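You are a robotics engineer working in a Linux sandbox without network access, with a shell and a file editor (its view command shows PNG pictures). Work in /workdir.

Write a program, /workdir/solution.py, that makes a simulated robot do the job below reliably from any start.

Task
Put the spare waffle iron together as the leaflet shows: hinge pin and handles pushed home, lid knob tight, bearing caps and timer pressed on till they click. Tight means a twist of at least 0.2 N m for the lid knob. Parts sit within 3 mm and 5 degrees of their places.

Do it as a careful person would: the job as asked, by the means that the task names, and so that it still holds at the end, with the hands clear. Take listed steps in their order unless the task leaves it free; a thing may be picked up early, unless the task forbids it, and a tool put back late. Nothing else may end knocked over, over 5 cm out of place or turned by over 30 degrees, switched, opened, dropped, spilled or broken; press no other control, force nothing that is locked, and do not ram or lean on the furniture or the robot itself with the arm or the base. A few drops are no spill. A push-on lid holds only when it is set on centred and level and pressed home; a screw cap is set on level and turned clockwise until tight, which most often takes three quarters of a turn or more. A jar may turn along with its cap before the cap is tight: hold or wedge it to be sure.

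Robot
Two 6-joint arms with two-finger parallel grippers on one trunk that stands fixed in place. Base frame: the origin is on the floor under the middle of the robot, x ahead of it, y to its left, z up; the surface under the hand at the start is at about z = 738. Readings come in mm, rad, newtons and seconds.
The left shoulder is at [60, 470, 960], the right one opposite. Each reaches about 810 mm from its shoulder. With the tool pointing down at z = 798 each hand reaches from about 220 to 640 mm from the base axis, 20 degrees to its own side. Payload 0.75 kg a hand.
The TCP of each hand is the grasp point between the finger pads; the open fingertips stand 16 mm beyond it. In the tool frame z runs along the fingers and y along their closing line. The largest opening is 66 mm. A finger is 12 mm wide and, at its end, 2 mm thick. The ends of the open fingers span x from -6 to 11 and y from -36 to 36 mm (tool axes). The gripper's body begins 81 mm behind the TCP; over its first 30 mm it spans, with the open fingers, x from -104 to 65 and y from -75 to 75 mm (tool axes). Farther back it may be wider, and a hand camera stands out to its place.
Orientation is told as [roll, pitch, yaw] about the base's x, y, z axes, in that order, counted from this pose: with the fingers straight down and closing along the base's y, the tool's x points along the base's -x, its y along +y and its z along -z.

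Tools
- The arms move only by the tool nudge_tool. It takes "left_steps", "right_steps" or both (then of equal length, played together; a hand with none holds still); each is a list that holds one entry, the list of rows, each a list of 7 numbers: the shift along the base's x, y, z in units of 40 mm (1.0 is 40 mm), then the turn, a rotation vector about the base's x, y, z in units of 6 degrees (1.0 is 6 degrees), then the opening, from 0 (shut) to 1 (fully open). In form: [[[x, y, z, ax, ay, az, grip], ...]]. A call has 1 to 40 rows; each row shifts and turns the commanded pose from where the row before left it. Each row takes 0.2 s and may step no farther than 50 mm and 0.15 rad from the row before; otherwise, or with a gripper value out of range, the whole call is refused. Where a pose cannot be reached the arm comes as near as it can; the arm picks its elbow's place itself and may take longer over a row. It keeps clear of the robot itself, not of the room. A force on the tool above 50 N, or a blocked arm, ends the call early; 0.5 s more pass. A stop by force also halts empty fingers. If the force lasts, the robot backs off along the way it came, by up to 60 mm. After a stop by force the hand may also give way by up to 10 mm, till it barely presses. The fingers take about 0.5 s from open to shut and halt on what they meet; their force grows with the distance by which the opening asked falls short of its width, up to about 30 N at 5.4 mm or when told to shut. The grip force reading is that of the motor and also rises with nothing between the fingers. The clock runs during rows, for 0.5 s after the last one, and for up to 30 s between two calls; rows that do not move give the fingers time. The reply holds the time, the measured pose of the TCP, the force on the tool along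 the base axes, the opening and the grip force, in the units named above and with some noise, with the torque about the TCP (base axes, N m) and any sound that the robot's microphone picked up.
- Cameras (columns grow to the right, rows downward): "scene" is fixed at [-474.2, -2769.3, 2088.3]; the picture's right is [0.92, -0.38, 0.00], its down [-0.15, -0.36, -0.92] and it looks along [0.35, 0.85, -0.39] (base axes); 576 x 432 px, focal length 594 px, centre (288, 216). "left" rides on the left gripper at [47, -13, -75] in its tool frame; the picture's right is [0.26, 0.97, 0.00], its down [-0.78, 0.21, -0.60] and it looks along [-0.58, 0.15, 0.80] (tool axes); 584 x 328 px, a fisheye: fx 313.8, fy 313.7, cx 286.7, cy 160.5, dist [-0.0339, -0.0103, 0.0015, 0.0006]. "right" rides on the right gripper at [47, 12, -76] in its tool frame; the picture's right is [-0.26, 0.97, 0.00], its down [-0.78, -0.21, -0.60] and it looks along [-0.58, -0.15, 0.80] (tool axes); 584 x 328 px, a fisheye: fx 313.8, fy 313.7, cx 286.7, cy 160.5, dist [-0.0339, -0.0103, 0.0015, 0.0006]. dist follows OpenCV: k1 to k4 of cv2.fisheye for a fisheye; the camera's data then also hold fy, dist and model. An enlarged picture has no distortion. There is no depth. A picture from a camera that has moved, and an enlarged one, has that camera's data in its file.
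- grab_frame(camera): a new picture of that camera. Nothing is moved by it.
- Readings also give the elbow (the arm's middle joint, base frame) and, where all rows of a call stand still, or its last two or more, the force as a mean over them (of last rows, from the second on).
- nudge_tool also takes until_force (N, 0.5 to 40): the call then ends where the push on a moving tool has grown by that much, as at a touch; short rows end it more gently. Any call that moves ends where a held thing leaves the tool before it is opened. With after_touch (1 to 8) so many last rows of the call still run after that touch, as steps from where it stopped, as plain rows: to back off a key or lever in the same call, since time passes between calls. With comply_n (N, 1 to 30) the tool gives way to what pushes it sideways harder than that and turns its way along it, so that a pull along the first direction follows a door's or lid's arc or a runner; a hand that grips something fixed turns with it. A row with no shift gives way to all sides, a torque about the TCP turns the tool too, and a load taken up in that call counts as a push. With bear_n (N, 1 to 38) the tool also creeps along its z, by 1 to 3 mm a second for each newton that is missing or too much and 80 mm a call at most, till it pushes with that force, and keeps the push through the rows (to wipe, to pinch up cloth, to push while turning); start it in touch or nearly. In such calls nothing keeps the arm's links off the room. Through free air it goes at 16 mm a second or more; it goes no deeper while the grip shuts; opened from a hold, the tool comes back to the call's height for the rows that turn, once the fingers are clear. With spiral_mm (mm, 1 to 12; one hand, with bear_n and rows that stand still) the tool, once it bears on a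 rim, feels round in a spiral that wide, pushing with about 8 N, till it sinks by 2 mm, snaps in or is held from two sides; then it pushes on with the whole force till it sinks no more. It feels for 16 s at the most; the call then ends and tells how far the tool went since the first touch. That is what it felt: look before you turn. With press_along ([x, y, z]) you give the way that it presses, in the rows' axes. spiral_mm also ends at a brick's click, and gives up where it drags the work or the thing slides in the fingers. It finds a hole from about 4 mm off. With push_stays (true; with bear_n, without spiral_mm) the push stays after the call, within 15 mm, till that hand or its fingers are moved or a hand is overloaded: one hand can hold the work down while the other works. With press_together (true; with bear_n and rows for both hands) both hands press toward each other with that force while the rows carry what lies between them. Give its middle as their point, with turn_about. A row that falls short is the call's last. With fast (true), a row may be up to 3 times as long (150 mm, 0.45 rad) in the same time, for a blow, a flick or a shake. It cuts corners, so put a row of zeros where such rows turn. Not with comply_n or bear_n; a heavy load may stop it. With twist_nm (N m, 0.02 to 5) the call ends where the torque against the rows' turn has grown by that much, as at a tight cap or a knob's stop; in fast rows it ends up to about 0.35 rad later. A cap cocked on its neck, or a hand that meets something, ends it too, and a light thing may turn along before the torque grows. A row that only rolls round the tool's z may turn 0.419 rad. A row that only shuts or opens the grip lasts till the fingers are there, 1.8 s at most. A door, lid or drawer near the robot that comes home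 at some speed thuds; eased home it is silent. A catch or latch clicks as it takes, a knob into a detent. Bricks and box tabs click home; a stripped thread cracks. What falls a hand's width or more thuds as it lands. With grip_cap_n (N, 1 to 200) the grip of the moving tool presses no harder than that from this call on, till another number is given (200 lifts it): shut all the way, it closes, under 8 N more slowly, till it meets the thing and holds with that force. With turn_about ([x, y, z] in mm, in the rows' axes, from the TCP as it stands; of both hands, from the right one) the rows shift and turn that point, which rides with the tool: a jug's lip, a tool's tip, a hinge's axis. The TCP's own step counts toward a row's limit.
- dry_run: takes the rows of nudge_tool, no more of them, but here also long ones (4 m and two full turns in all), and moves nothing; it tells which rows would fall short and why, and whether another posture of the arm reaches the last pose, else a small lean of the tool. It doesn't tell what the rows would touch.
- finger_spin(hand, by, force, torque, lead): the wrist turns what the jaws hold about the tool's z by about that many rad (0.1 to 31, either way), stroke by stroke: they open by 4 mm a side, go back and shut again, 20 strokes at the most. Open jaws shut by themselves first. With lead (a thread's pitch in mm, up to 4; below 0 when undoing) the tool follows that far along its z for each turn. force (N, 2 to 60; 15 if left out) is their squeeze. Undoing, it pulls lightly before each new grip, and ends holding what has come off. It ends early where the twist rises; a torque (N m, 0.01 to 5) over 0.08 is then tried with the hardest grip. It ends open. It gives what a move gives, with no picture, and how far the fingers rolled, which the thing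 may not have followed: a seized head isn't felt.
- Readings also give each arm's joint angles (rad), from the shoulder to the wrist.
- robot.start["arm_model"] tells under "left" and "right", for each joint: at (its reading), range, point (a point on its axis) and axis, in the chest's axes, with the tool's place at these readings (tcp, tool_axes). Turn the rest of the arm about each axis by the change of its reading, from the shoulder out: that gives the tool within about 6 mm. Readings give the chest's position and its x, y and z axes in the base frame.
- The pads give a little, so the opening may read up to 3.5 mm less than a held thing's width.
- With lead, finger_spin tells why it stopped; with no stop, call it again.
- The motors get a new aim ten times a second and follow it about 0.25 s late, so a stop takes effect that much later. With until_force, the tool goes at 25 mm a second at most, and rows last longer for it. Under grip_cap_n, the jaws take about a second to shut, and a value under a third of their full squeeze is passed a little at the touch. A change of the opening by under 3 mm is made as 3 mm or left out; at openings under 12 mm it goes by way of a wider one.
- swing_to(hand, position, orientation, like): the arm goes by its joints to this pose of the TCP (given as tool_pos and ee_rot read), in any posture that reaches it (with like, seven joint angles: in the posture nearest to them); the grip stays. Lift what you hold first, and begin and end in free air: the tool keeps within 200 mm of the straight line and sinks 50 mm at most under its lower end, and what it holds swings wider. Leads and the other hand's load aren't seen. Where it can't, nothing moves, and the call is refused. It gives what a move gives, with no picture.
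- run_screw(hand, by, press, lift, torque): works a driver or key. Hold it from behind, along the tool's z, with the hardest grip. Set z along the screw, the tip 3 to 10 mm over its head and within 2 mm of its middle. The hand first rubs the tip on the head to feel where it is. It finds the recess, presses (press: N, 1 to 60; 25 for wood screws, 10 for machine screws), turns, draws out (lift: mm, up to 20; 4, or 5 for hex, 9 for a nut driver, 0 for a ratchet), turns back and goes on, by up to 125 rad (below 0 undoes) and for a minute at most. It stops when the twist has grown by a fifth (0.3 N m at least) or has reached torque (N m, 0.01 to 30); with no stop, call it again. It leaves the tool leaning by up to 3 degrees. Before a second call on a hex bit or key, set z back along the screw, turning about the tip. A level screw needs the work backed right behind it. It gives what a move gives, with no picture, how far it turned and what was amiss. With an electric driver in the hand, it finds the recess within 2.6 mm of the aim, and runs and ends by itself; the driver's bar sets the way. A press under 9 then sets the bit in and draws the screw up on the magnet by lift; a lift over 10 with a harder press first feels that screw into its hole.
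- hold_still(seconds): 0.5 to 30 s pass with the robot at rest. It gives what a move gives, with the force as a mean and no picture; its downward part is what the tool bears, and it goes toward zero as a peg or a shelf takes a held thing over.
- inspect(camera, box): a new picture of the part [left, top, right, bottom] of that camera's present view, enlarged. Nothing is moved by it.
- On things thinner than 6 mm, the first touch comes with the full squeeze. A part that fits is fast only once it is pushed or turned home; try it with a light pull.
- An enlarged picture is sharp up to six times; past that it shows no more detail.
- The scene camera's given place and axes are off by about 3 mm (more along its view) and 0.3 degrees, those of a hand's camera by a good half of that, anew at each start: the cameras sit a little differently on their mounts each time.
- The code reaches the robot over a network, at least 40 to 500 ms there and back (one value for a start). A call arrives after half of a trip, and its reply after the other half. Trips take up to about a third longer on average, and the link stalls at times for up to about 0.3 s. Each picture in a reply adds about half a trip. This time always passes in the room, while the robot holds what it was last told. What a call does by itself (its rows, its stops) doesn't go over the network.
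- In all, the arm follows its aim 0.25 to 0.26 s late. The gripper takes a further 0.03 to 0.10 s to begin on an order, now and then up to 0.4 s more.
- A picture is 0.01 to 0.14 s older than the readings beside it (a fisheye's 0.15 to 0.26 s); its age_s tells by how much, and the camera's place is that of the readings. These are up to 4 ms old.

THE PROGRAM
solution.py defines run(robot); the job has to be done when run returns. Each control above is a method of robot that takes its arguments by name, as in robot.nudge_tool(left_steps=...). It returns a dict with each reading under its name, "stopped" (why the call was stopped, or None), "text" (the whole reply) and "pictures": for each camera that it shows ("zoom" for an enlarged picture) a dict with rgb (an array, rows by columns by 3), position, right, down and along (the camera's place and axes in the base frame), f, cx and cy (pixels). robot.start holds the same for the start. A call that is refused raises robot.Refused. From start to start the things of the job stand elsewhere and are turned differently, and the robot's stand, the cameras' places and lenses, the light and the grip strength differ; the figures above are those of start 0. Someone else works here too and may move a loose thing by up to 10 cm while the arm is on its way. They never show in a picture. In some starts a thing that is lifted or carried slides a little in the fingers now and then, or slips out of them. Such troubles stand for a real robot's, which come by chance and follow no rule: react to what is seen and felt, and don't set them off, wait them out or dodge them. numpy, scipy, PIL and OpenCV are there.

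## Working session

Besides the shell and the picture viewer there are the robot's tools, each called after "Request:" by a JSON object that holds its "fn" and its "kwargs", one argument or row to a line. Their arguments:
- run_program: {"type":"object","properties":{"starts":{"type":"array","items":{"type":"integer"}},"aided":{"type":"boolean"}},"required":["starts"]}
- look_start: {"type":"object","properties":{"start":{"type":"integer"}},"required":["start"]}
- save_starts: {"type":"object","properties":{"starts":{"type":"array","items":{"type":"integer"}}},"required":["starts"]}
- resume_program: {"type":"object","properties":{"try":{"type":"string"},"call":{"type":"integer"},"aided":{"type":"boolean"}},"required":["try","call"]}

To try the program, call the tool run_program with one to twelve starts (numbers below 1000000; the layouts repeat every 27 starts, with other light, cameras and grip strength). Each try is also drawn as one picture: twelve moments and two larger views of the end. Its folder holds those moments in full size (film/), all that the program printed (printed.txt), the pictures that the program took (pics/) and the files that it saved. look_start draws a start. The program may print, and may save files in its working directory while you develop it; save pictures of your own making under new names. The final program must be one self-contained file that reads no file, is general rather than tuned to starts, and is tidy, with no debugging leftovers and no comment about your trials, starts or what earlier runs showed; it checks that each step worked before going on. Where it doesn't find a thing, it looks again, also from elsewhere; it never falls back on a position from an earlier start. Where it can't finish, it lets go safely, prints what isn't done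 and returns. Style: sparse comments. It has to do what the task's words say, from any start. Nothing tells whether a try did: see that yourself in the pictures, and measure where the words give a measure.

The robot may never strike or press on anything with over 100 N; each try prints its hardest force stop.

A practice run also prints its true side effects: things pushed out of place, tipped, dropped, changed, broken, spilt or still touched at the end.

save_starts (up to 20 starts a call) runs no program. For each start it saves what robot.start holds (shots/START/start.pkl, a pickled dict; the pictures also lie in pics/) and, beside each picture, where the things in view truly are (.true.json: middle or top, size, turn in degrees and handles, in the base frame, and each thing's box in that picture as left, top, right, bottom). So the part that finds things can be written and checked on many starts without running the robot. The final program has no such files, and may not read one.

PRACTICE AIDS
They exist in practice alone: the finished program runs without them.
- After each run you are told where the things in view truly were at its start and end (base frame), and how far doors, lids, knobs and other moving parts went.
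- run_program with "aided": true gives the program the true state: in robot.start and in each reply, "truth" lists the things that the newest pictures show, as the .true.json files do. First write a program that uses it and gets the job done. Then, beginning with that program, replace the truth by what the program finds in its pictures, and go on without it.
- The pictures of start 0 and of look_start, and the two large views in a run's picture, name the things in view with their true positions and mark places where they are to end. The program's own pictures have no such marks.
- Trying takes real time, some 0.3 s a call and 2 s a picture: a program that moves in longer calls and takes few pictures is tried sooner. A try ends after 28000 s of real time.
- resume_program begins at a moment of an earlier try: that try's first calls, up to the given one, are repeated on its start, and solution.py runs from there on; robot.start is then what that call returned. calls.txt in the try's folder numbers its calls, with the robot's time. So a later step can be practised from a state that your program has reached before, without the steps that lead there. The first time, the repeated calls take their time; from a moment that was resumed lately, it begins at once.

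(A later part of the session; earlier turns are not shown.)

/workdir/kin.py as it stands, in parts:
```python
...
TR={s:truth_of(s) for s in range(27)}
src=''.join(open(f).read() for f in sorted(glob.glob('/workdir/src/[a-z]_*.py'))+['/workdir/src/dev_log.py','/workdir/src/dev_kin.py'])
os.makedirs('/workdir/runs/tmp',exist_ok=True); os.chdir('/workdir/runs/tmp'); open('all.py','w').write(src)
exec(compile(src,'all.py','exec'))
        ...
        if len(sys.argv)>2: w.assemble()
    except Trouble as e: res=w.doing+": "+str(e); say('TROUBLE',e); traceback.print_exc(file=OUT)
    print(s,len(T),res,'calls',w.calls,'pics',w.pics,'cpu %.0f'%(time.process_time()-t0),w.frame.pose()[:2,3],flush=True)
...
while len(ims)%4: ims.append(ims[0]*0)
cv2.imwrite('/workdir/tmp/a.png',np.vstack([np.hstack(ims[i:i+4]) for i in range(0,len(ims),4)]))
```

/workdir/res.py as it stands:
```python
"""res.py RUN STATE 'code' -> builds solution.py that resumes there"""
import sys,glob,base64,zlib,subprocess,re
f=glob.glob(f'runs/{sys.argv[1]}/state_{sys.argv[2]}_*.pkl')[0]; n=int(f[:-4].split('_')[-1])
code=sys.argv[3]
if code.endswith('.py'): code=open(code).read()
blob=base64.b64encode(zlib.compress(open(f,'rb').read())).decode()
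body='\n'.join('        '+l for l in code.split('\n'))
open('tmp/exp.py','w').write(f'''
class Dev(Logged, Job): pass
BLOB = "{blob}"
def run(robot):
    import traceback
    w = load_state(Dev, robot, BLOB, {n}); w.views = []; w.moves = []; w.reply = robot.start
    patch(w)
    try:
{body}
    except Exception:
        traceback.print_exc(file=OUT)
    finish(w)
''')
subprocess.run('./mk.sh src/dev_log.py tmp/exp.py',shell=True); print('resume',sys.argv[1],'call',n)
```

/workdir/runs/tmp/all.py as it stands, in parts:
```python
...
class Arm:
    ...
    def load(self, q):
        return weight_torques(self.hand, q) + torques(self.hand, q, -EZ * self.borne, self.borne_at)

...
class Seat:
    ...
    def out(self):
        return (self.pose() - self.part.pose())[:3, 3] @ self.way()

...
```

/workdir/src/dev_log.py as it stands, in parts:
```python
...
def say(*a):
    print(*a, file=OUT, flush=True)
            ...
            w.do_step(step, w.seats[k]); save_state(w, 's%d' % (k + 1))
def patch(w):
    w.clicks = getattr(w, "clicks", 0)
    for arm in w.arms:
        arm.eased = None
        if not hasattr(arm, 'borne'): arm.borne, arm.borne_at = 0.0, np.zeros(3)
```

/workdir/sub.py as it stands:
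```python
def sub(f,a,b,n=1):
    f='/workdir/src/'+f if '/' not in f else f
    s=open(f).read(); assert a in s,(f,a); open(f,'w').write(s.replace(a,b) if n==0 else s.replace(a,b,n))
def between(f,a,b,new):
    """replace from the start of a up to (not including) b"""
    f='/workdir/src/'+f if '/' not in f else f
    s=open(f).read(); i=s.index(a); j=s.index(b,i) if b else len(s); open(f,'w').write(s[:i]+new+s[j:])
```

```bash
cd /workdir && python - <<'EOF'
from sub import *
sub('/workdir/kin.py',"os.makedirs('/workdir/runs/tmp',exist_ok=True); os.chdir('/workdir/runs/tmp')","D='/workdir/runs/tmp/'+os.environ.get('TAG','x'); os.makedirs(D,exist_ok=True); os.chdir(D)")
sub('/workdir/kin.py',"cv2.imwrite('/workdir/tmp/a.png',","cv2.imwrite('a.png',")
sub('/workdir/kin.py',"say('TROUBLE',e);","im=None; say('TROUBLE',e);")
between('src/dev_log.py','def patch(w):',None,'''def patch(w):
    for k, v in dict(clicks=0, pops=0, lost=[]).items(): w.__dict__.setdefault(k, v)
    for arm in w.arms:
        arm.eased = None
        if not hasattr(arm, 'borne'): arm.borne, arm.borne_at = 0.0, np.zeros(3)
''')
EOF
(TAG=all nohup python kin.py "range(27)" a > tmp/kin_all.txt 2>&1 &) ; python res.py 016_start24 frame 'run_steps(w,0,13); w.centre_lid(w.seats[9]); save_state(w,"end")'
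```

```text
2666 solution.py
resume 016_start24 call 258
```

Request:
{"fn": "resume_program", "kwargs": {
  "try": "016_start24",
  "call": 258,
  "aided": true
}}

```text
start 24: the program ran to its end; ended at 1790 s after 735 calls; force stops 0; side effects: none; picture: runs/035_start24/film.png
truly, at the start (base frame, mm): waffle iron frame middle [633.0, -211.0, 801.0], turned -84.0 degrees; drip pan middle [691.0, -685.0, 765.0], turned -79.0 degrees; bearing block middle [437.0, -111.0, 769.0], turned -101.0 degrees; bearing block middle [483.0, -187.0, 769.0], turned -83.0 degrees; iron housing middle [367.0, 201.0, 774.0], turned -83.0 degrees; eared waffle grid middle [614.0, 105.0, 762.0], turned -84.0 degrees; bossed waffle grid middle [598.0, 346.0, 778.0], turned -77.0 degrees; iron lid middle [440.0, -622.0, 772.0], turned -85.0 degrees; hinge pin middle [359.0, -319.0, 759.0], turned -109.0 degrees; iron handle middle [478.0, -350.0, 759.0], turned -101.0 degrees; iron handle middle [589.0, -448.0, 759.0], turned -9.0 degrees; bearing cap middle [454.0, -45.0, 767.0], turned -74.0 degrees; bearing cap middle [315.0, -118.0, 767.0], turned -178.0 degrees; lid knob middle [429.0, -172.0, 760.0], turned 180.0 degrees; clip-on timer middle [705.0, -468.0, 759.0], turned -68.0 degrees
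truly, at the end (base frame, mm): waffle iron frame middle [404.0, -124.0, 801.0], turned -84.0 degrees; drip pan middle [405.0, -123.0, 783.0], turned 96.0 degrees; bearing block middle [389.0, 25.0, 861.0], turned -84.0 degrees; bearing block middle [419.0, -274.0, 861.0], turned -84.0 degrees; iron housing middle [408.0, -166.0, 880.0], turned -84.0 degrees; eared waffle grid middle [404.0, -126.0, 872.0], turned -85.0 degrees; bossed waffle grid middle [404.0, -127.0, 907.0], turned 154.0 degrees; iron lid middle [409.0, -188.0, 908.0], turned -85.0 degrees; hinge pin middle [379.0, -11.0, 895.0], turned -85.0 degrees; iron handle middle [395.0, -717.0, 759.0], turned 97.0 degrees; iron handle middle [426.0, -345.0, 875.0], turned -85.0 degrees; bearing cap middle [389.0, 25.0, 871.0], turned -84.0 degrees; bearing cap middle [419.0, -274.0, 871.0], turned -84.0 degrees; lid knob middle [404.0, -127.0, 930.0], turned 153.0 degrees; clip-on timer middle [705.0, -468.0, 759.0], turned -68.0 degrees
truly, parts that move: high chair tray turns from 0 (shut) to 95 (open) degrees: -0 at the start, -0 to -0 on the way, -0 at the end
```

```bash
cd /workdir; cat tmp/kin_all.txt; grep -v "^    v\|adv c" runs/035_start24/out.txt | cut -c1-170
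```

```text
0 15 lid: no free way for the right hand calls 475 pics 140 cpu 49 [ 361.7 -137.1]
1 15 handle: no way to move the handle calls 367 pics 101 cpu 30 [ 405.12 -136.11]
2 15 ok calls 651 pics 205 cpu 48 [ 353.58 -130.  ]
3 15 ok calls 645 pics 204 cpu 46 [ 399.87 -130.  ]
4 15 drip pan: no free way for the right hand calls 185 pics 49 cpu 15 [ 424.02 -130.  ]
5 15 lid: no free way for the right hand calls 465 pics 136 cpu 39 [ 441.3  -132.49]
6 15 lid: no free way for the right hand calls 456 pics 136 cpu 30 [ 395.08 -131.9 ]
7 15 lid: no free way for the right hand calls 499 pics 148 cpu 42 [ 378.42 -130.  ]
8 15 lid: no free way for the right hand calls 485 pics 143 cpu 37 [ 366.41 -130.  ]
9 15 lid: no free way for the right hand calls 486 pics 144 cpu 44 [ 346.36 -130.  ]
10 15 drip pan: no free way for the right hand calls 186 pics 47 cpu 17 [ 388.2  -124.16]
11 15 housing: the hands do not reach with the housing calls 295 pics 85 cpu 25 [ 349.28 -130.  ]
12 15 hinge pin: no way to move the hinge pin calls 487 pics 148 cpu 49 [ 384.06 -130.  ]
13 15 lid: no free way for the right hand calls 503 pics 148 cpu 42 [ 379.32 -130.  ]
14 15 ok calls 680 pics 214 cpu 48 [ 345. -130.]
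15 15 table: no free way for the right hand calls 145 pics 34 cpu 24 [ 599. -188.]
16 15 lid: no free way for the right hand calls 468 pics 139 cpu 33 [ 378.05 -130.  ]
17 15 drip pan: no free way for the right hand calls 181 pics 49 cpu 16 [ 377.03 -130.  ]
18 15 ok calls 664 pics 209 cpu 46 [ 353.87 -132.66]
19 15 ok calls 673 pics 211 cpu 40 [ 435.26 -130.  ]
20 15 housing: the hands do not reach with the housing calls 293 pics 84 cpu 31 [ 346.55 -125.07]
21 15 ok calls 657 pics 210 cpu 38 [ 352.9 -135.1]
22 15 lid: no free way for the right hand calls 468 pics 139 cpu 32 [ 376.12 -130.  ]
23 15 ok calls 701 pics 218 cpu 41 [ 349.86 -130.  ]
24 15 ok calls 649 pics 207 cpu 38 [ 400.51 -130.  ]
25 15 table: no room for the housing calls 2 pics 0 cpu 0 [ 619. -230.]
26 15 ok calls 663 pics 211 cpu 38 [ 406.82 -130.  ]
#### step 0 fit_pan c258 t499 cpu1
== take drip pan right c258 r 594 tilt 10 slant 0
   held w3.2 (-1.1 -0.1 -0.6 | -0.2 0.1 1.2)
   REPORT c290 drip pan vs seat (-1.0 -0.3 -0.2 | 0.4 -0.4 0.3) truth [404.0, -123.0, 783.0] z[767.0, 799.0] yaw 96.0
   REPORT c296 drip pan vs seat (-0.7 -0.5 -0.2 | -0.2 -0.0 -0.2) truth [404.0, -123.0, 783.0] z[767.0, 799.0] yaw 96.0
## saved s1 296
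#### step 1 fit_block c296 t569 cpu8
== take bearing block left c296 r 491 tilt 20 slant 0
   held w37.0 (0.5 0.0 -0.9 | 0.2 -0.1 -0.1)
   REPORT c329 bearing block vs seat (0.3 0.1 0.5 | 0.0 -0.0 -0.1) truth [389.0, 25.0, 861.0] z[841.0, 881.0] yaw -84.0
   REPORT c335 bearing block vs seat (0.0 0.2 0.3 | 0.4 0.1 0.0) truth [389.0, 25.0, 861.0] z[841.0, 881.0] yaw -84.0
## saved s2 335
#### step 2 fit_block c335 t639 cpu17
== take bearing block right c335 r 509 tilt 0 slant 0
   held w36.8 (-3.5 -0.1 -3.1 | 0.3 -0.4 0.0)
   REPORT c364 bearing block vs seat (-0.0 -0.2 0.6 | 0.0 0.2 -0.0) truth [419.0, -273.0, 861.0] z[841.0, 882.0] yaw -84.0
   REPORT c370 bearing block vs seat (0.1 0.1 0.4 | 0.7 -0.2 -0.1) truth [419.0, -273.0, 861.0] z[841.0, 881.0] yaw -84.0
## saved s3 370
#### step 3 fit_housing c370 t699 cpu23
   REPORT c409 housing vs seat (0.2 0.4 0.9 | 0.0 -0.3 -0.1) truth [409.0, -165.0, 880.0] z[855.0, 905.0] yaw -84.0
   REPORT c419 housing vs seat (0.4 0.5 0.4 | -0.0 -0.1 -0.0) truth [409.0, -165.0, 880.0] z[855.0, 904.0] yaw -84.0
## saved s4 419
#### step 4 fit_clip c419 t784 cpu29
== take bearing cap left c419 r 494 tilt 0 slant 0
   held w47.8 (-0.8 -0.0 0.3 | 0.0 -1.5 -0.0)
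   REPORT c453 bearing cap vs seat (0.8 0.0 2.3 | 0.3 -1.7 0.0) truth [389.0, 25.0, 873.0] z[855.0, 891.0] yaw -84.0
   REPORT c459 bearing cap vs seat (0.7 -0.1 1.6 | -0.2 -1.3 1.2) truth [389.0, 25.0, 873.0] z[855.0, 891.0] yaw -83.0
   !! call 476 nudge_tool {'heard': 'snap'}
## saved s5 480
#### step 5 fit_clip c480 t886 cpu34
== take bearing cap right c480 r 582 tilt 10 slant 0
   held w47.8 (0.8 -0.1 0.3 | 0.1 1.2 0.2)
   REPORT c511 bearing cap vs seat (1.0 0.2 4.5 | -0.1 -0.4 -0.4) truth [419.0, -274.0, 876.0] z[858.0, 894.0] yaw -84.0
   REPORT c517 bearing cap vs seat (0.4 -0.0 1.3 | 0.0 0.0 -0.5) truth [419.0, -273.0, 873.0] z[855.0, 891.0] yaw -84.0
   !! call 531 nudge_tool {'heard': 'snap'}
## saved s6 535
#### step 6 fit_handle c535 t979 cpu40
== take handle right c535 r 536 tilt 0 slant 0
   held w23.0 (-0.9 -0.1 -1.0 | 0.9 0.6 -0.3)
   REPORT c571 handle vs seat (31.6 -0.5 0.9 | -0.1 -0.5 0.0) truth [430.0, -377.0, 875.0] z[865.0, 885.0] yaw -84.0
   REPORT c581 handle vs seat (11.8 -0.1 0.6 | -0.1 -0.2 -0.5) truth [429.0, -356.0, 875.0] z[864.0, 885.0] yaw -84.0
   REPORT c591 handle vs seat (-1.2 -0.0 -0.1 | -0.3 1.0 -0.1) truth [427.0, -343.0, 875.0] z[865.0, 885.0] yaw -84.0
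   REPORT c597 handle vs seat (-0.6 0.6 -0.3 | 1.1 0.8 0.1) truth [427.0, -343.0, 875.0] z[865.0, 885.0] yaw -84.0
## saved s7 597
#### step 7 fit_eared c597 t1065 cpu45
== take eared grid left c597 r 638 tilt 30 slant 0
   held w6.0 (0.9 0.3 1.7 | -4.4 0.4 -0.5)
   REPORT c634 eared grid vs seat (-0.7 -0.7 3.1 | -0.1 0.6 0.1) truth [404.0, -123.0, 874.0] z[860.0, 888.0] yaw -84.0
   REPORT c640 eared grid vs seat (-0.4 -0.6 0.6 | -0.3 0.1 -0.1) truth [404.0, -123.0, 872.0] z[859.0, 884.0] yaw -84.0
## saved s8 640
#### step 8 fit_bossed c640 t1135 cpu52
== take bossed grid left c640 r 552 tilt 40 slant 0
   held w21.0 (-0.3 -0.1 0.5 | -0.1 0.4 0.0)
   REPORT c668 bossed grid vs seat (-0.9 0.7 0.6 | -0.1 -0.2 -0.1) truth [405.0, -124.0, 907.0] z[878.0, 936.0] yaw 157.0
   REPORT c673 bossed grid vs seat (0.7 0.8 0.1 | -0.0 -0.4 -0.3) truth [404.0, -123.0, 907.0] z[878.0, 936.0] yaw 157.0
   REPORT c678 bossed grid vs seat (-0.3 -0.7 0.3 | -0.0 -0.4 -0.4) truth [405.0, -123.0, 907.0] z[878.0, 936.0] yaw 156.0
   REPORT c684 bossed grid vs seat (-0.4 -0.1 0.7 | -0.1 -0.2 -0.0) truth [405.0, -123.0, 907.0] z[878.0, 936.0] yaw 156.0
## saved s9 684
#### step 9 fit_lid c684 t1200 cpu59
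== take lid right c684 r 402 tilt 0 slant 0
   held w23.8 (0.1 0.0 -0.1 | -0.1 -0.2 -0.1)
   REPORT c713 lid vs seat (0.2 -0.1 8.0 | 0.1 -0.3 0.1) truth [410.0, -186.0, 916.0] z[891.0, 941.0] yaw -84.0
   REPORT c719 lid vs seat (-0.3 -0.2 -0.1 | 0.1 0.2 0.1) truth [410.0, -186.0, 908.0] z[884.0, 931.0] yaw -84.0
   REPORT c725 lid vs seat (-0.9 -0.7 0.1 | -0.1 0.2 -0.4) truth [410.0, -185.0, 908.0] z[885.0, 931.0] yaw -84.0
   REPORT c725 lid vs seat (-0.8 -0.3 0.1 | -0.1 0.2 -0.2) truth [410.0, -185.0, 908.0] z[885.0, 931.0] yaw -84.0
## saved s10 725
#### step 10 fit_pin c725 t1281 cpu65
== take hinge pin right c725 r 507 tilt 0 slant 0
   held w18.8 (0.6 0.1 -3.2 | 0.9 1.9 0.4)
   REPORT c757 hinge pin vs seat (0.2 -34.8 -0.2 | 0.2 -0.4 0.0) truth [346.0, -13.0, 895.0] z[884.0, 905.0] yaw -84.0
   REPORT c766 hinge pin vs seat (-0.1 -15.4 1.3 | 2.4 -1.3 1.1) truth [366.0, -11.0, 895.0] z[884.0, 906.0] yaw -84.0
   REPORT c779 hinge pin vs seat (-1.2 -0.3 1.3 | 1.4 1.2 -0.4) truth [381.0, -9.0, 895.0] z[884.0, 906.0] yaw -85.0
   REPORT c785 hinge pin vs seat (-0.3 -0.6 -0.9 | -2.4 5.0 -0.4) truth [380.0, -11.0, 895.0] z[884.0, 906.0] yaw -84.0
   REPORT c799 hinge pin vs seat (-1.3 -0.5 -1.3 | -1.1 5.0 2.2) truth [380.0, -10.0, 895.0] z[883.0, 906.0] yaw -84.0
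   REPORT c805 hinge pin vs seat (0.0 -0.3 -1.0 | -2.6 2.2 -0.3) truth [380.0, -11.0, 895.0] z[884.0, 906.0] yaw -84.0
## saved s11 805
#### step 11 fit_knob c805 t1417 cpu78
== take lid knob right c805 r 541 tilt 0 slant 0
   held w27.5 (-2.0 0.0 -1.1 | 0.7 -0.8 -0.0)
   REPORT c832 lid knob vs seat (-0.8 0.3 5.0 | -0.2 0.5 -0.1) truth [406.0, -125.0, 935.0] z[925.0, 946.0] yaw 171.0
   REPORT c838 lid knob vs seat (0.1 0.8 4.9 | -0.0 0.5 -0.1) truth [404.0, -126.0, 935.0] z[925.0, 946.0] yaw 171.0
   REPORT c853 lid knob vs seat (-0.0 0.5 5.0 | -0.1 0.5 -0.1) truth [405.0, -124.0, 934.0] z[923.0, 945.0] yaw -126.0
   REPORT c860 lid knob vs seat (-0.0 0.5 5.0 | -0.1 0.5 -0.1) truth [404.0, -125.0, 933.0] z[923.0, 944.0] yaw -64.0
   REPORT c867 lid knob vs seat (-0.0 0.5 5.0 | -0.1 0.5 -0.1) truth [404.0, -124.0, 932.0] z[922.0, 943.0] yaw -2.0
   REPORT c874 lid knob vs seat (-0.0 0.5 5.0 | -0.1 0.5 -0.1) truth [405.0, -125.0, 931.0] z[920.0, 942.0] yaw 59.0
   !! call 881 nudge_tool {'stopped': 'stopped in row 35 (right hand): the torque grew by the amount asked; the commanded pose is now the measured one'}
   REPORT c897 lid knob vs seat (-0.0 0.5 5.0 | -0.1 0.5 -0.1) truth [402.0, -126.0, 930.0] z[920.0, 941.0] yaw 151.0
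   !! call 904 nudge_tool {'stopped': 'stopped in row 3 (right hand): the torque grew by the amount asked; the commanded pose is now the measured one'}
   REPORT c920 lid knob vs seat (-0.0 0.5 5.0 | -0.1 0.5 -0.1) truth [403.0, -127.0, 930.0] z[920.0, 941.0] yaw 152.0
   !! call 927 nudge_tool {'stopped': 'stopped in row 3 (right hand): the torque grew by the amount asked; the commanded pose is now the measured one'}
   REPORT c943 lid knob vs seat (-0.0 0.5 5.0 | -0.1 0.5 -0.1) truth [403.0, -127.0, 930.0] z[920.0, 941.0] yaw 154.0
   !! call 950 nudge_tool {'stopped': 'stopped in row 3 (right hand): the torque grew by the amount asked; the commanded pose is now the measured one'}
   REPORT c966 lid knob vs seat (-0.0 0.5 5.0 | -0.1 0.5 -0.1) truth [404.0, -127.0, 930.0] z[920.0, 941.0] yaw 154.0
   !! call 973 nudge_tool {'stopped': 'stopped in row 3 (right hand): the torque grew by the amount asked; the commanded pose is now the measured one'}
   REPORT c989 lid knob vs seat (-0.0 0.5 5.0 | -0.1 0.5 -0.1) truth [403.0, -127.0, 930.0] z[920.0, 941.0] yaw 153.0
   REPORT c993 lid knob vs seat (-1.0 1.5 1.5 | -0.5 0.0 -0.1) truth [404.0, -127.0, 930.0] z[920.0, 941.0] yaw 153.0
Traceback (most recent call last):
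  File "solution.py", line 2663, in run
    run_steps(w,0,13); w.centre_lid(w.seats[9]); save_state(w,"end")
    ~~~~~~~~~^^^^^^^^
  File "solution.py", line 2649, in run_steps
    w.do_step(step, w.seats[k]); save_state(w, 's%d' % (k + 1))
    ~~~~~~~~~^^^^^^^^^^^^^^^^^^
  File "solution.py", line 2531, in do_step
    step(seat)
    ~~~~^^^^^^
  File "solution.py", line 2499, in fit_knob
    raise Trouble("the lid knob does not get tight")
<run_path>.Trouble: the lid knob does not get tight
```

```bash
cd /workdir; python - <<'EOF'
import pickle,numpy as np
np.set_printoptions(suppress=True,precision=2,linewidth=200)
M=pickle.load(open('runs/035_start24/moves.pkl','rb'))
for m in M:
    if 874<m['n']<921 and m['hand']=='right': print(m['n'],'q5 %.1f lag %.1f'%(np.degrees(m['q'][5]),np.degrees(m['aim'][5]+m['bias'][5]-m['q'][5])),m['moment'],m['force'].round())
EOF
grep -n "v8[2-9][0-9]\|v9[0-9][0-9]" runs/035_start24/out.txt | cut -c1-150 | grep "knob\| lid" | tail -22; ls runs/035_start24 | grep "v0[89]" | tr '\n' ' '; sed -n '880,886p' runs/035_start24/calls.txt | cut -c1-250
```

```text
875 q5 149.5 lag -0.4 [ 0.07  0.13 -0.03] [2. 2. 2.]
876 q5 -148.6 lag -0.5 [ 0.19 -0.23  0.02] [-7. -7. -1.]
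877 q5 -148.6 lag -0.4 [ 0.   -0.16  0.  ] [-9. -9. -3.]
878 q5 -148.6 lag -0.3 [ 0.01 -0.16  0.06] [-8. -8. -2.]
879 q5 -148.6 lag -0.3 [ 0.02 -0.17  0.02] [-8. -8. -2.]
880 q5 -148.6 lag -0.3 [-0.2   0.19  0.02] [-6. -6. -0.]
881 q5 113.9 lag 0.0 [-0.27  0.24 -0.41] [1. 2. 3.]
883 q5 114.9 lag 2.2 [-0.05 -0.04  0.36] [4. 4. 6.]
884 q5 115.3 lag 2.7 [-0.22  0.42  0.46] [8. 7. 9.]
885 q5 115.6 lag 2.8 [ 0.04 -0.11  0.45] [ 1. -0.  5.]
886 q5 115.8 lag 2.9 [ 0.04 -0.2   0.47] [ 0. -0.  5.]
887 q5 116.4 lag 2.6 [-0.02 -0.14  0.42] [ 1. -0.  5.]
888 q5 116.8 lag 2.7 [ 0.07 -0.18  0.53] [ 0. -1.  4.]
889 q5 117.2 lag 2.7 [ 0.06 -0.2   0.55] [ 0. -1.  4.]
890 q5 117.5 lag 2.9 [ 0.02 -0.2   0.53] [ 1. -1.  4.]
891 q5 117.8 lag 2.8 [ 0.04 -0.16  0.44] [ 0. -1.  4.]
892 q5 118.1 lag 2.9 [ 0.06 -0.16  0.54] [ 1. -0.  4.]
893 q5 118.4 lag 2.8 [ 0.04 -0.15  0.44] [ 1. -0.  4.]
894 q5 118.7 lag 2.9 [ 0.07 -0.19  0.53] [ 1. -1.  3.]
895 q5 119.2 lag 2.6 [-0.03 -0.17  0.44] [ 1. -1.  4.]
896 q5 119.4 lag 2.9 [ 0.02 -0.18  0.54] [ 1. -1.  3.]
897 q5 119.5 lag 0.0 [-0.11 -0.12  0.1 ] [1. 1. 4.]
898 q5 119.7 lag -0.1 [ 0.06 -0.23  0.02] [0. 1. 3.]
899 q5 -148.8 lag -0.3 [ 0.12 -0.21  0.02] [1. 2. 1.]
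900 q5 -149.0 lag -0.1 [ 0.11 -0.28 -0.03] [-10. -10.  -3.]
901 q5 -149.0 lag -0.2 [ 0.08 -0.27  0.03] [-10. -10.  -2.]
902 q5 -149.0 lag -0.2 [-0.09 -0.05  0.  ] [-7. -6. -1.]
903 q5 -149.0 lag -0.2 [-0.37  0.27 -0.04] [-1. -1.  2.]
904 q5 -143.5 lag 0.0 [-0.19  0.07 -0.37] [4. 5. 3.]
906 q5 -141.7 lag 1.4 [ 0.29 -0.18  0.26] [-8. -7.  0.]
907 q5 -138.8 lag 0.3 [ 0.18 -0.21  0.13] [-7. -7.  0.]
908 q5 -136.7 lag 1.0 [-0.09 -0.31  0.21] [-5. -4.  2.]
909 q5 -135.1 lag 1.5 [-0.13  0.17  0.32] [4. 4. 6.]
910 q5 -134.2 lag 2.3 [-0.06 -0.11  0.46] [-1. -2.  2.]
911 q5 -133.8 lag 2.8 [-0.17 -0.16  0.48] [-2. -2.  3.]
912 q5 -133.6 lag 2.9 [-0.23 -0.09  0.5 ] [-2. -2.  3.]
913 q5 -133.2 lag 2.7 [-0.12 -0.23  0.49] [-3. -3.  1.]
914 q5 -132.9 lag 2.8 [-0.3  -0.05  0.49] [-2. -1.  3.]
915 q5 -132.6 lag 2.9 [-0.34 -0.07  0.49] [-2. -2.  3.]
916 q5 -132.3 lag 2.8 [-0.21 -0.26  0.52] [-3. -3.  1.]
917 q5 -132.0 lag 2.8 [-0.35 -0.08  0.51] [-2. -1.  3.]
918 q5 -131.7 lag 2.8 [-0.38 -0.05  0.47] [-1. -1.  3.]
919 q5 -131.4 lag 2.8 [-0.41 -0.05  0.48] [-2. -1.  3.]
920 q5 -131.3 lag 0.0 [-0.42 -0.05  0.15] [-1. -1.  3.]
778:    v823 r lid knob      ok  m0.79 n106 s 0.6 d(0.2 0.2 0.6 | -0.3 0.1 0.0) err [ 0.34  0.71 -0.91] -0.0
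779:    v823 r lid           ok  m0.68 n 96 s 6.9 d(-0.0 0.5 0.3 | -0.0 0.1 -0.0) err [-0.34  1.07 -1.86] 0.1
780:    v824 l lid knob      ok  m0.72 n 60 s 1.1 d(0.1 0.3 0.1 | 0.4 -0.2 -0.0) err [-0.02  0.62 -1.  ] -0.0
781:    v824 l lid           ok  m0.81 n193 s 1.8 d(0.0 -0.1 0.1 | -0.1 -0.1 0.0) err [-0.36  1.06 -1.84] 0.1
790:    v831 r lid knob      ok  m0.79 n106 s 0.3 d(0.3 0.2 0.7 | -0.4 0.1 0.1) err [-0.99  0.42 -1.79] 0.0
791:    v831 r lid           ok  m0.82 n 66 s 8.4 d(-0.6 -1.0 -0.6 | -0.3 -0.2 0.0) err [-1.47  1.62 -0.87] -0.0
792:    v832 l lid knob      ok  m0.75 n 63 s 2.1 d(-0.4 -0.0 0.1 | 0.8 0.2 -0.0) err [-0.7   0.41 -1.69] 0.0
793:    v832 l lid           ok  m0.81 n188 s 6.9 d(0.2 0.4 0.3 | -0.3 -0.1 0.1) err [-1.24  1.55 -0.67] 0.1
796:    v837 r lid           ok  m0.74 n158 s 4.7 d(-0.2 -0.0 0.5 | -0.0 -0.1 -0.3) err [-0.17  1.77 -1.56] -0.2
797:    v837 r lid knob      ok  m0.78 n142 s 2.9 d(0.6 1.1 6.1 | -0.6 0.6 0.1) err [ 0.28  1.37 -2.02] 0.0
798:    v838 l lid           ok  m0.79 n221 s 2.2 d(0.3 -0.4 0.0 | 0.2 -0.0 -0.0) err [-0.47  1.55 -1.5 ] -0.2
800:    v838 l lid knob      ok  m0.82 n127 s 1.2 d(0.0 0.2 0.4 | 0.8 0.1 -0.3) err [ 0.07  1.05 -1.6 ] 0.0
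802:    v841 r lid           ok  m0.67 n239 s 2.8 d(1.4 -0.0 0.1 | -0.0 -0.0 -0.4) err [-0.33  0.29 -1.48] -0.6
803:    v841 r lid knob      ok  m0.71 n114 s 1.5 d(-0.0 -0.4 0.5 | -0.2 0.2 -0.0) err [ 0.27  0.21 -1.52] 0.0
822:    v993 r lid           ok  m0.76 n222 s 0.8 d(-0.1 -1.8 0.0 | -0.3 -0.1 -0.5) err [-0.14  0.22 -1.36] 0.2
824:    v993 r lid knob      ok  m0.76 n142 s 1.4 d(-1.0 1.1 -3.5 | -0.4 -0.5 -0.0) err [-0.48  0.06  0.2 ] -0.0
v0804.jpg v0805.jpg v0807.jpg v0814.jpg v0817.jpg v0818.jpg v0823.jpg v0824.jpg v0831.jpg v0832.jpg v0837.jpg v0838.jpg v0841.jpg v0993.jpg 880 1606.8 s nudge_tool
881 1614.6 s nudge_tool
882 1615.5 s swing_to
883 1617.0 s nudge_tool
884 1618.5 s nudge_tool
885 1620.0 s nudge_tool
886 1621.5 s nudge_tool
```

```bash
cd /workdir && rm -f tmp/a.png; python -c "
import cv2; im=cv2.imread('runs/tmp/all/a.png'); print(im.shape); cv2.imwrite('tmp/a.png',im)"; grep -A14 "^TROUBLE" runs/tmp/all/out.txt | grep "TROUBLE\|, in " | awk '/TROUBLE/{printf "\n"; next}{printf "%s ", $NF}' | head -40; python - <<'EOF'
import re
t=open('/workdir/runs/tmp/all/out.txt').read()
for b in t.split('START ')[1:]:
    if 'TROUBLE' in b: print(b.split()[0], ' '.join(re.findall(r', in (\w+)',b)), '|', b[:b.index('TROUBLE')].strip().split('\n')[-1][:80])
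EOF
```

```text
(1750, 2056, 3)

make_way <module> assemble 
<module> assemble do_step do_step fit_handle 
make_way <module> assemble 
make_way <module> assemble 
make_way <module> assemble 
make_way <module> assemble 
make_way <module> assemble 
make_way <module> assemble 
make_way travel <module> 
<module> assemble do_step do_step fit_housing 
<module> assemble do_step do_step fit_pin 
make_way <module> assemble 
make_way travel <module> 
make_way <module> assemble 
make_way <module> assemble 
<module> assemble do_step do_step fit_housing 
make_way <module> assemble 
<module> make_room stage_housing 0 make_way assemble do_step do_step fit_lid install line_up make_way travel |   take lid right r 394 tilt 0 slant 0
1 assemble do_step do_step fit_handle fit_handle install fetch relay shift_to |  step handle
4 make_way assemble do_step do_step fit_pan lay_on install line_up make_way travel |   take drip pan right r 679 tilt 30 slant 0
5 make_way assemble do_step do_step fit_lid install line_up make_way travel |   take lid right r 382 tilt 0 slant 0
6 make_way assemble do_step do_step fit_lid install line_up make_way travel |   take lid right r 318 tilt 0 slant 0
7 make_way assemble do_step do_step fit_lid install line_up make_way travel |   take lid right r 365 tilt 20 slant 0
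8 make_way assemble do_step do_step fit_lid install line_up make_way travel |   take lid right r 311 tilt 20 slant 0
9 make_way assemble do_step do_step fit_lid install line_up make_way travel |   take lid right r 281 tilt 20 slant 0
10 make_way travel assemble do_step do_step fit_pan lay_on install line_up make_way travel |   take drip pan right r 672 tilt 30 slant 0
11 assemble do_step do_step fit_housing carry_together |  step housing
12 assemble do_step do_step fit_pin plug_in install fetch relay shift_to |  step hinge pin
13 make_way assemble do_step do_step fit_lid install line_up make_way travel |   take lid right r 394 tilt 0 slant 0
15 make_way travel make_room park shift_to set_down make_way travel |   take bearing block right r 532 tilt 10 slant 0
16 make_way assemble do_step do_step fit_lid install line_up make_way travel |   take lid right r 298 tilt 0 slant 0
17 make_way assemble do_step do_step fit_pan lay_on install line_up make_way travel |   take drip pan right r 622 tilt 20 slant 0
20 assemble do_step do_step fit_housing carry_together |  step housing
22 make_way assemble do_step do_step fit_lid install line_up make_way travel |   take lid right r 321 tilt 0 slant 0
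25 make_room stage_housing | 25
```

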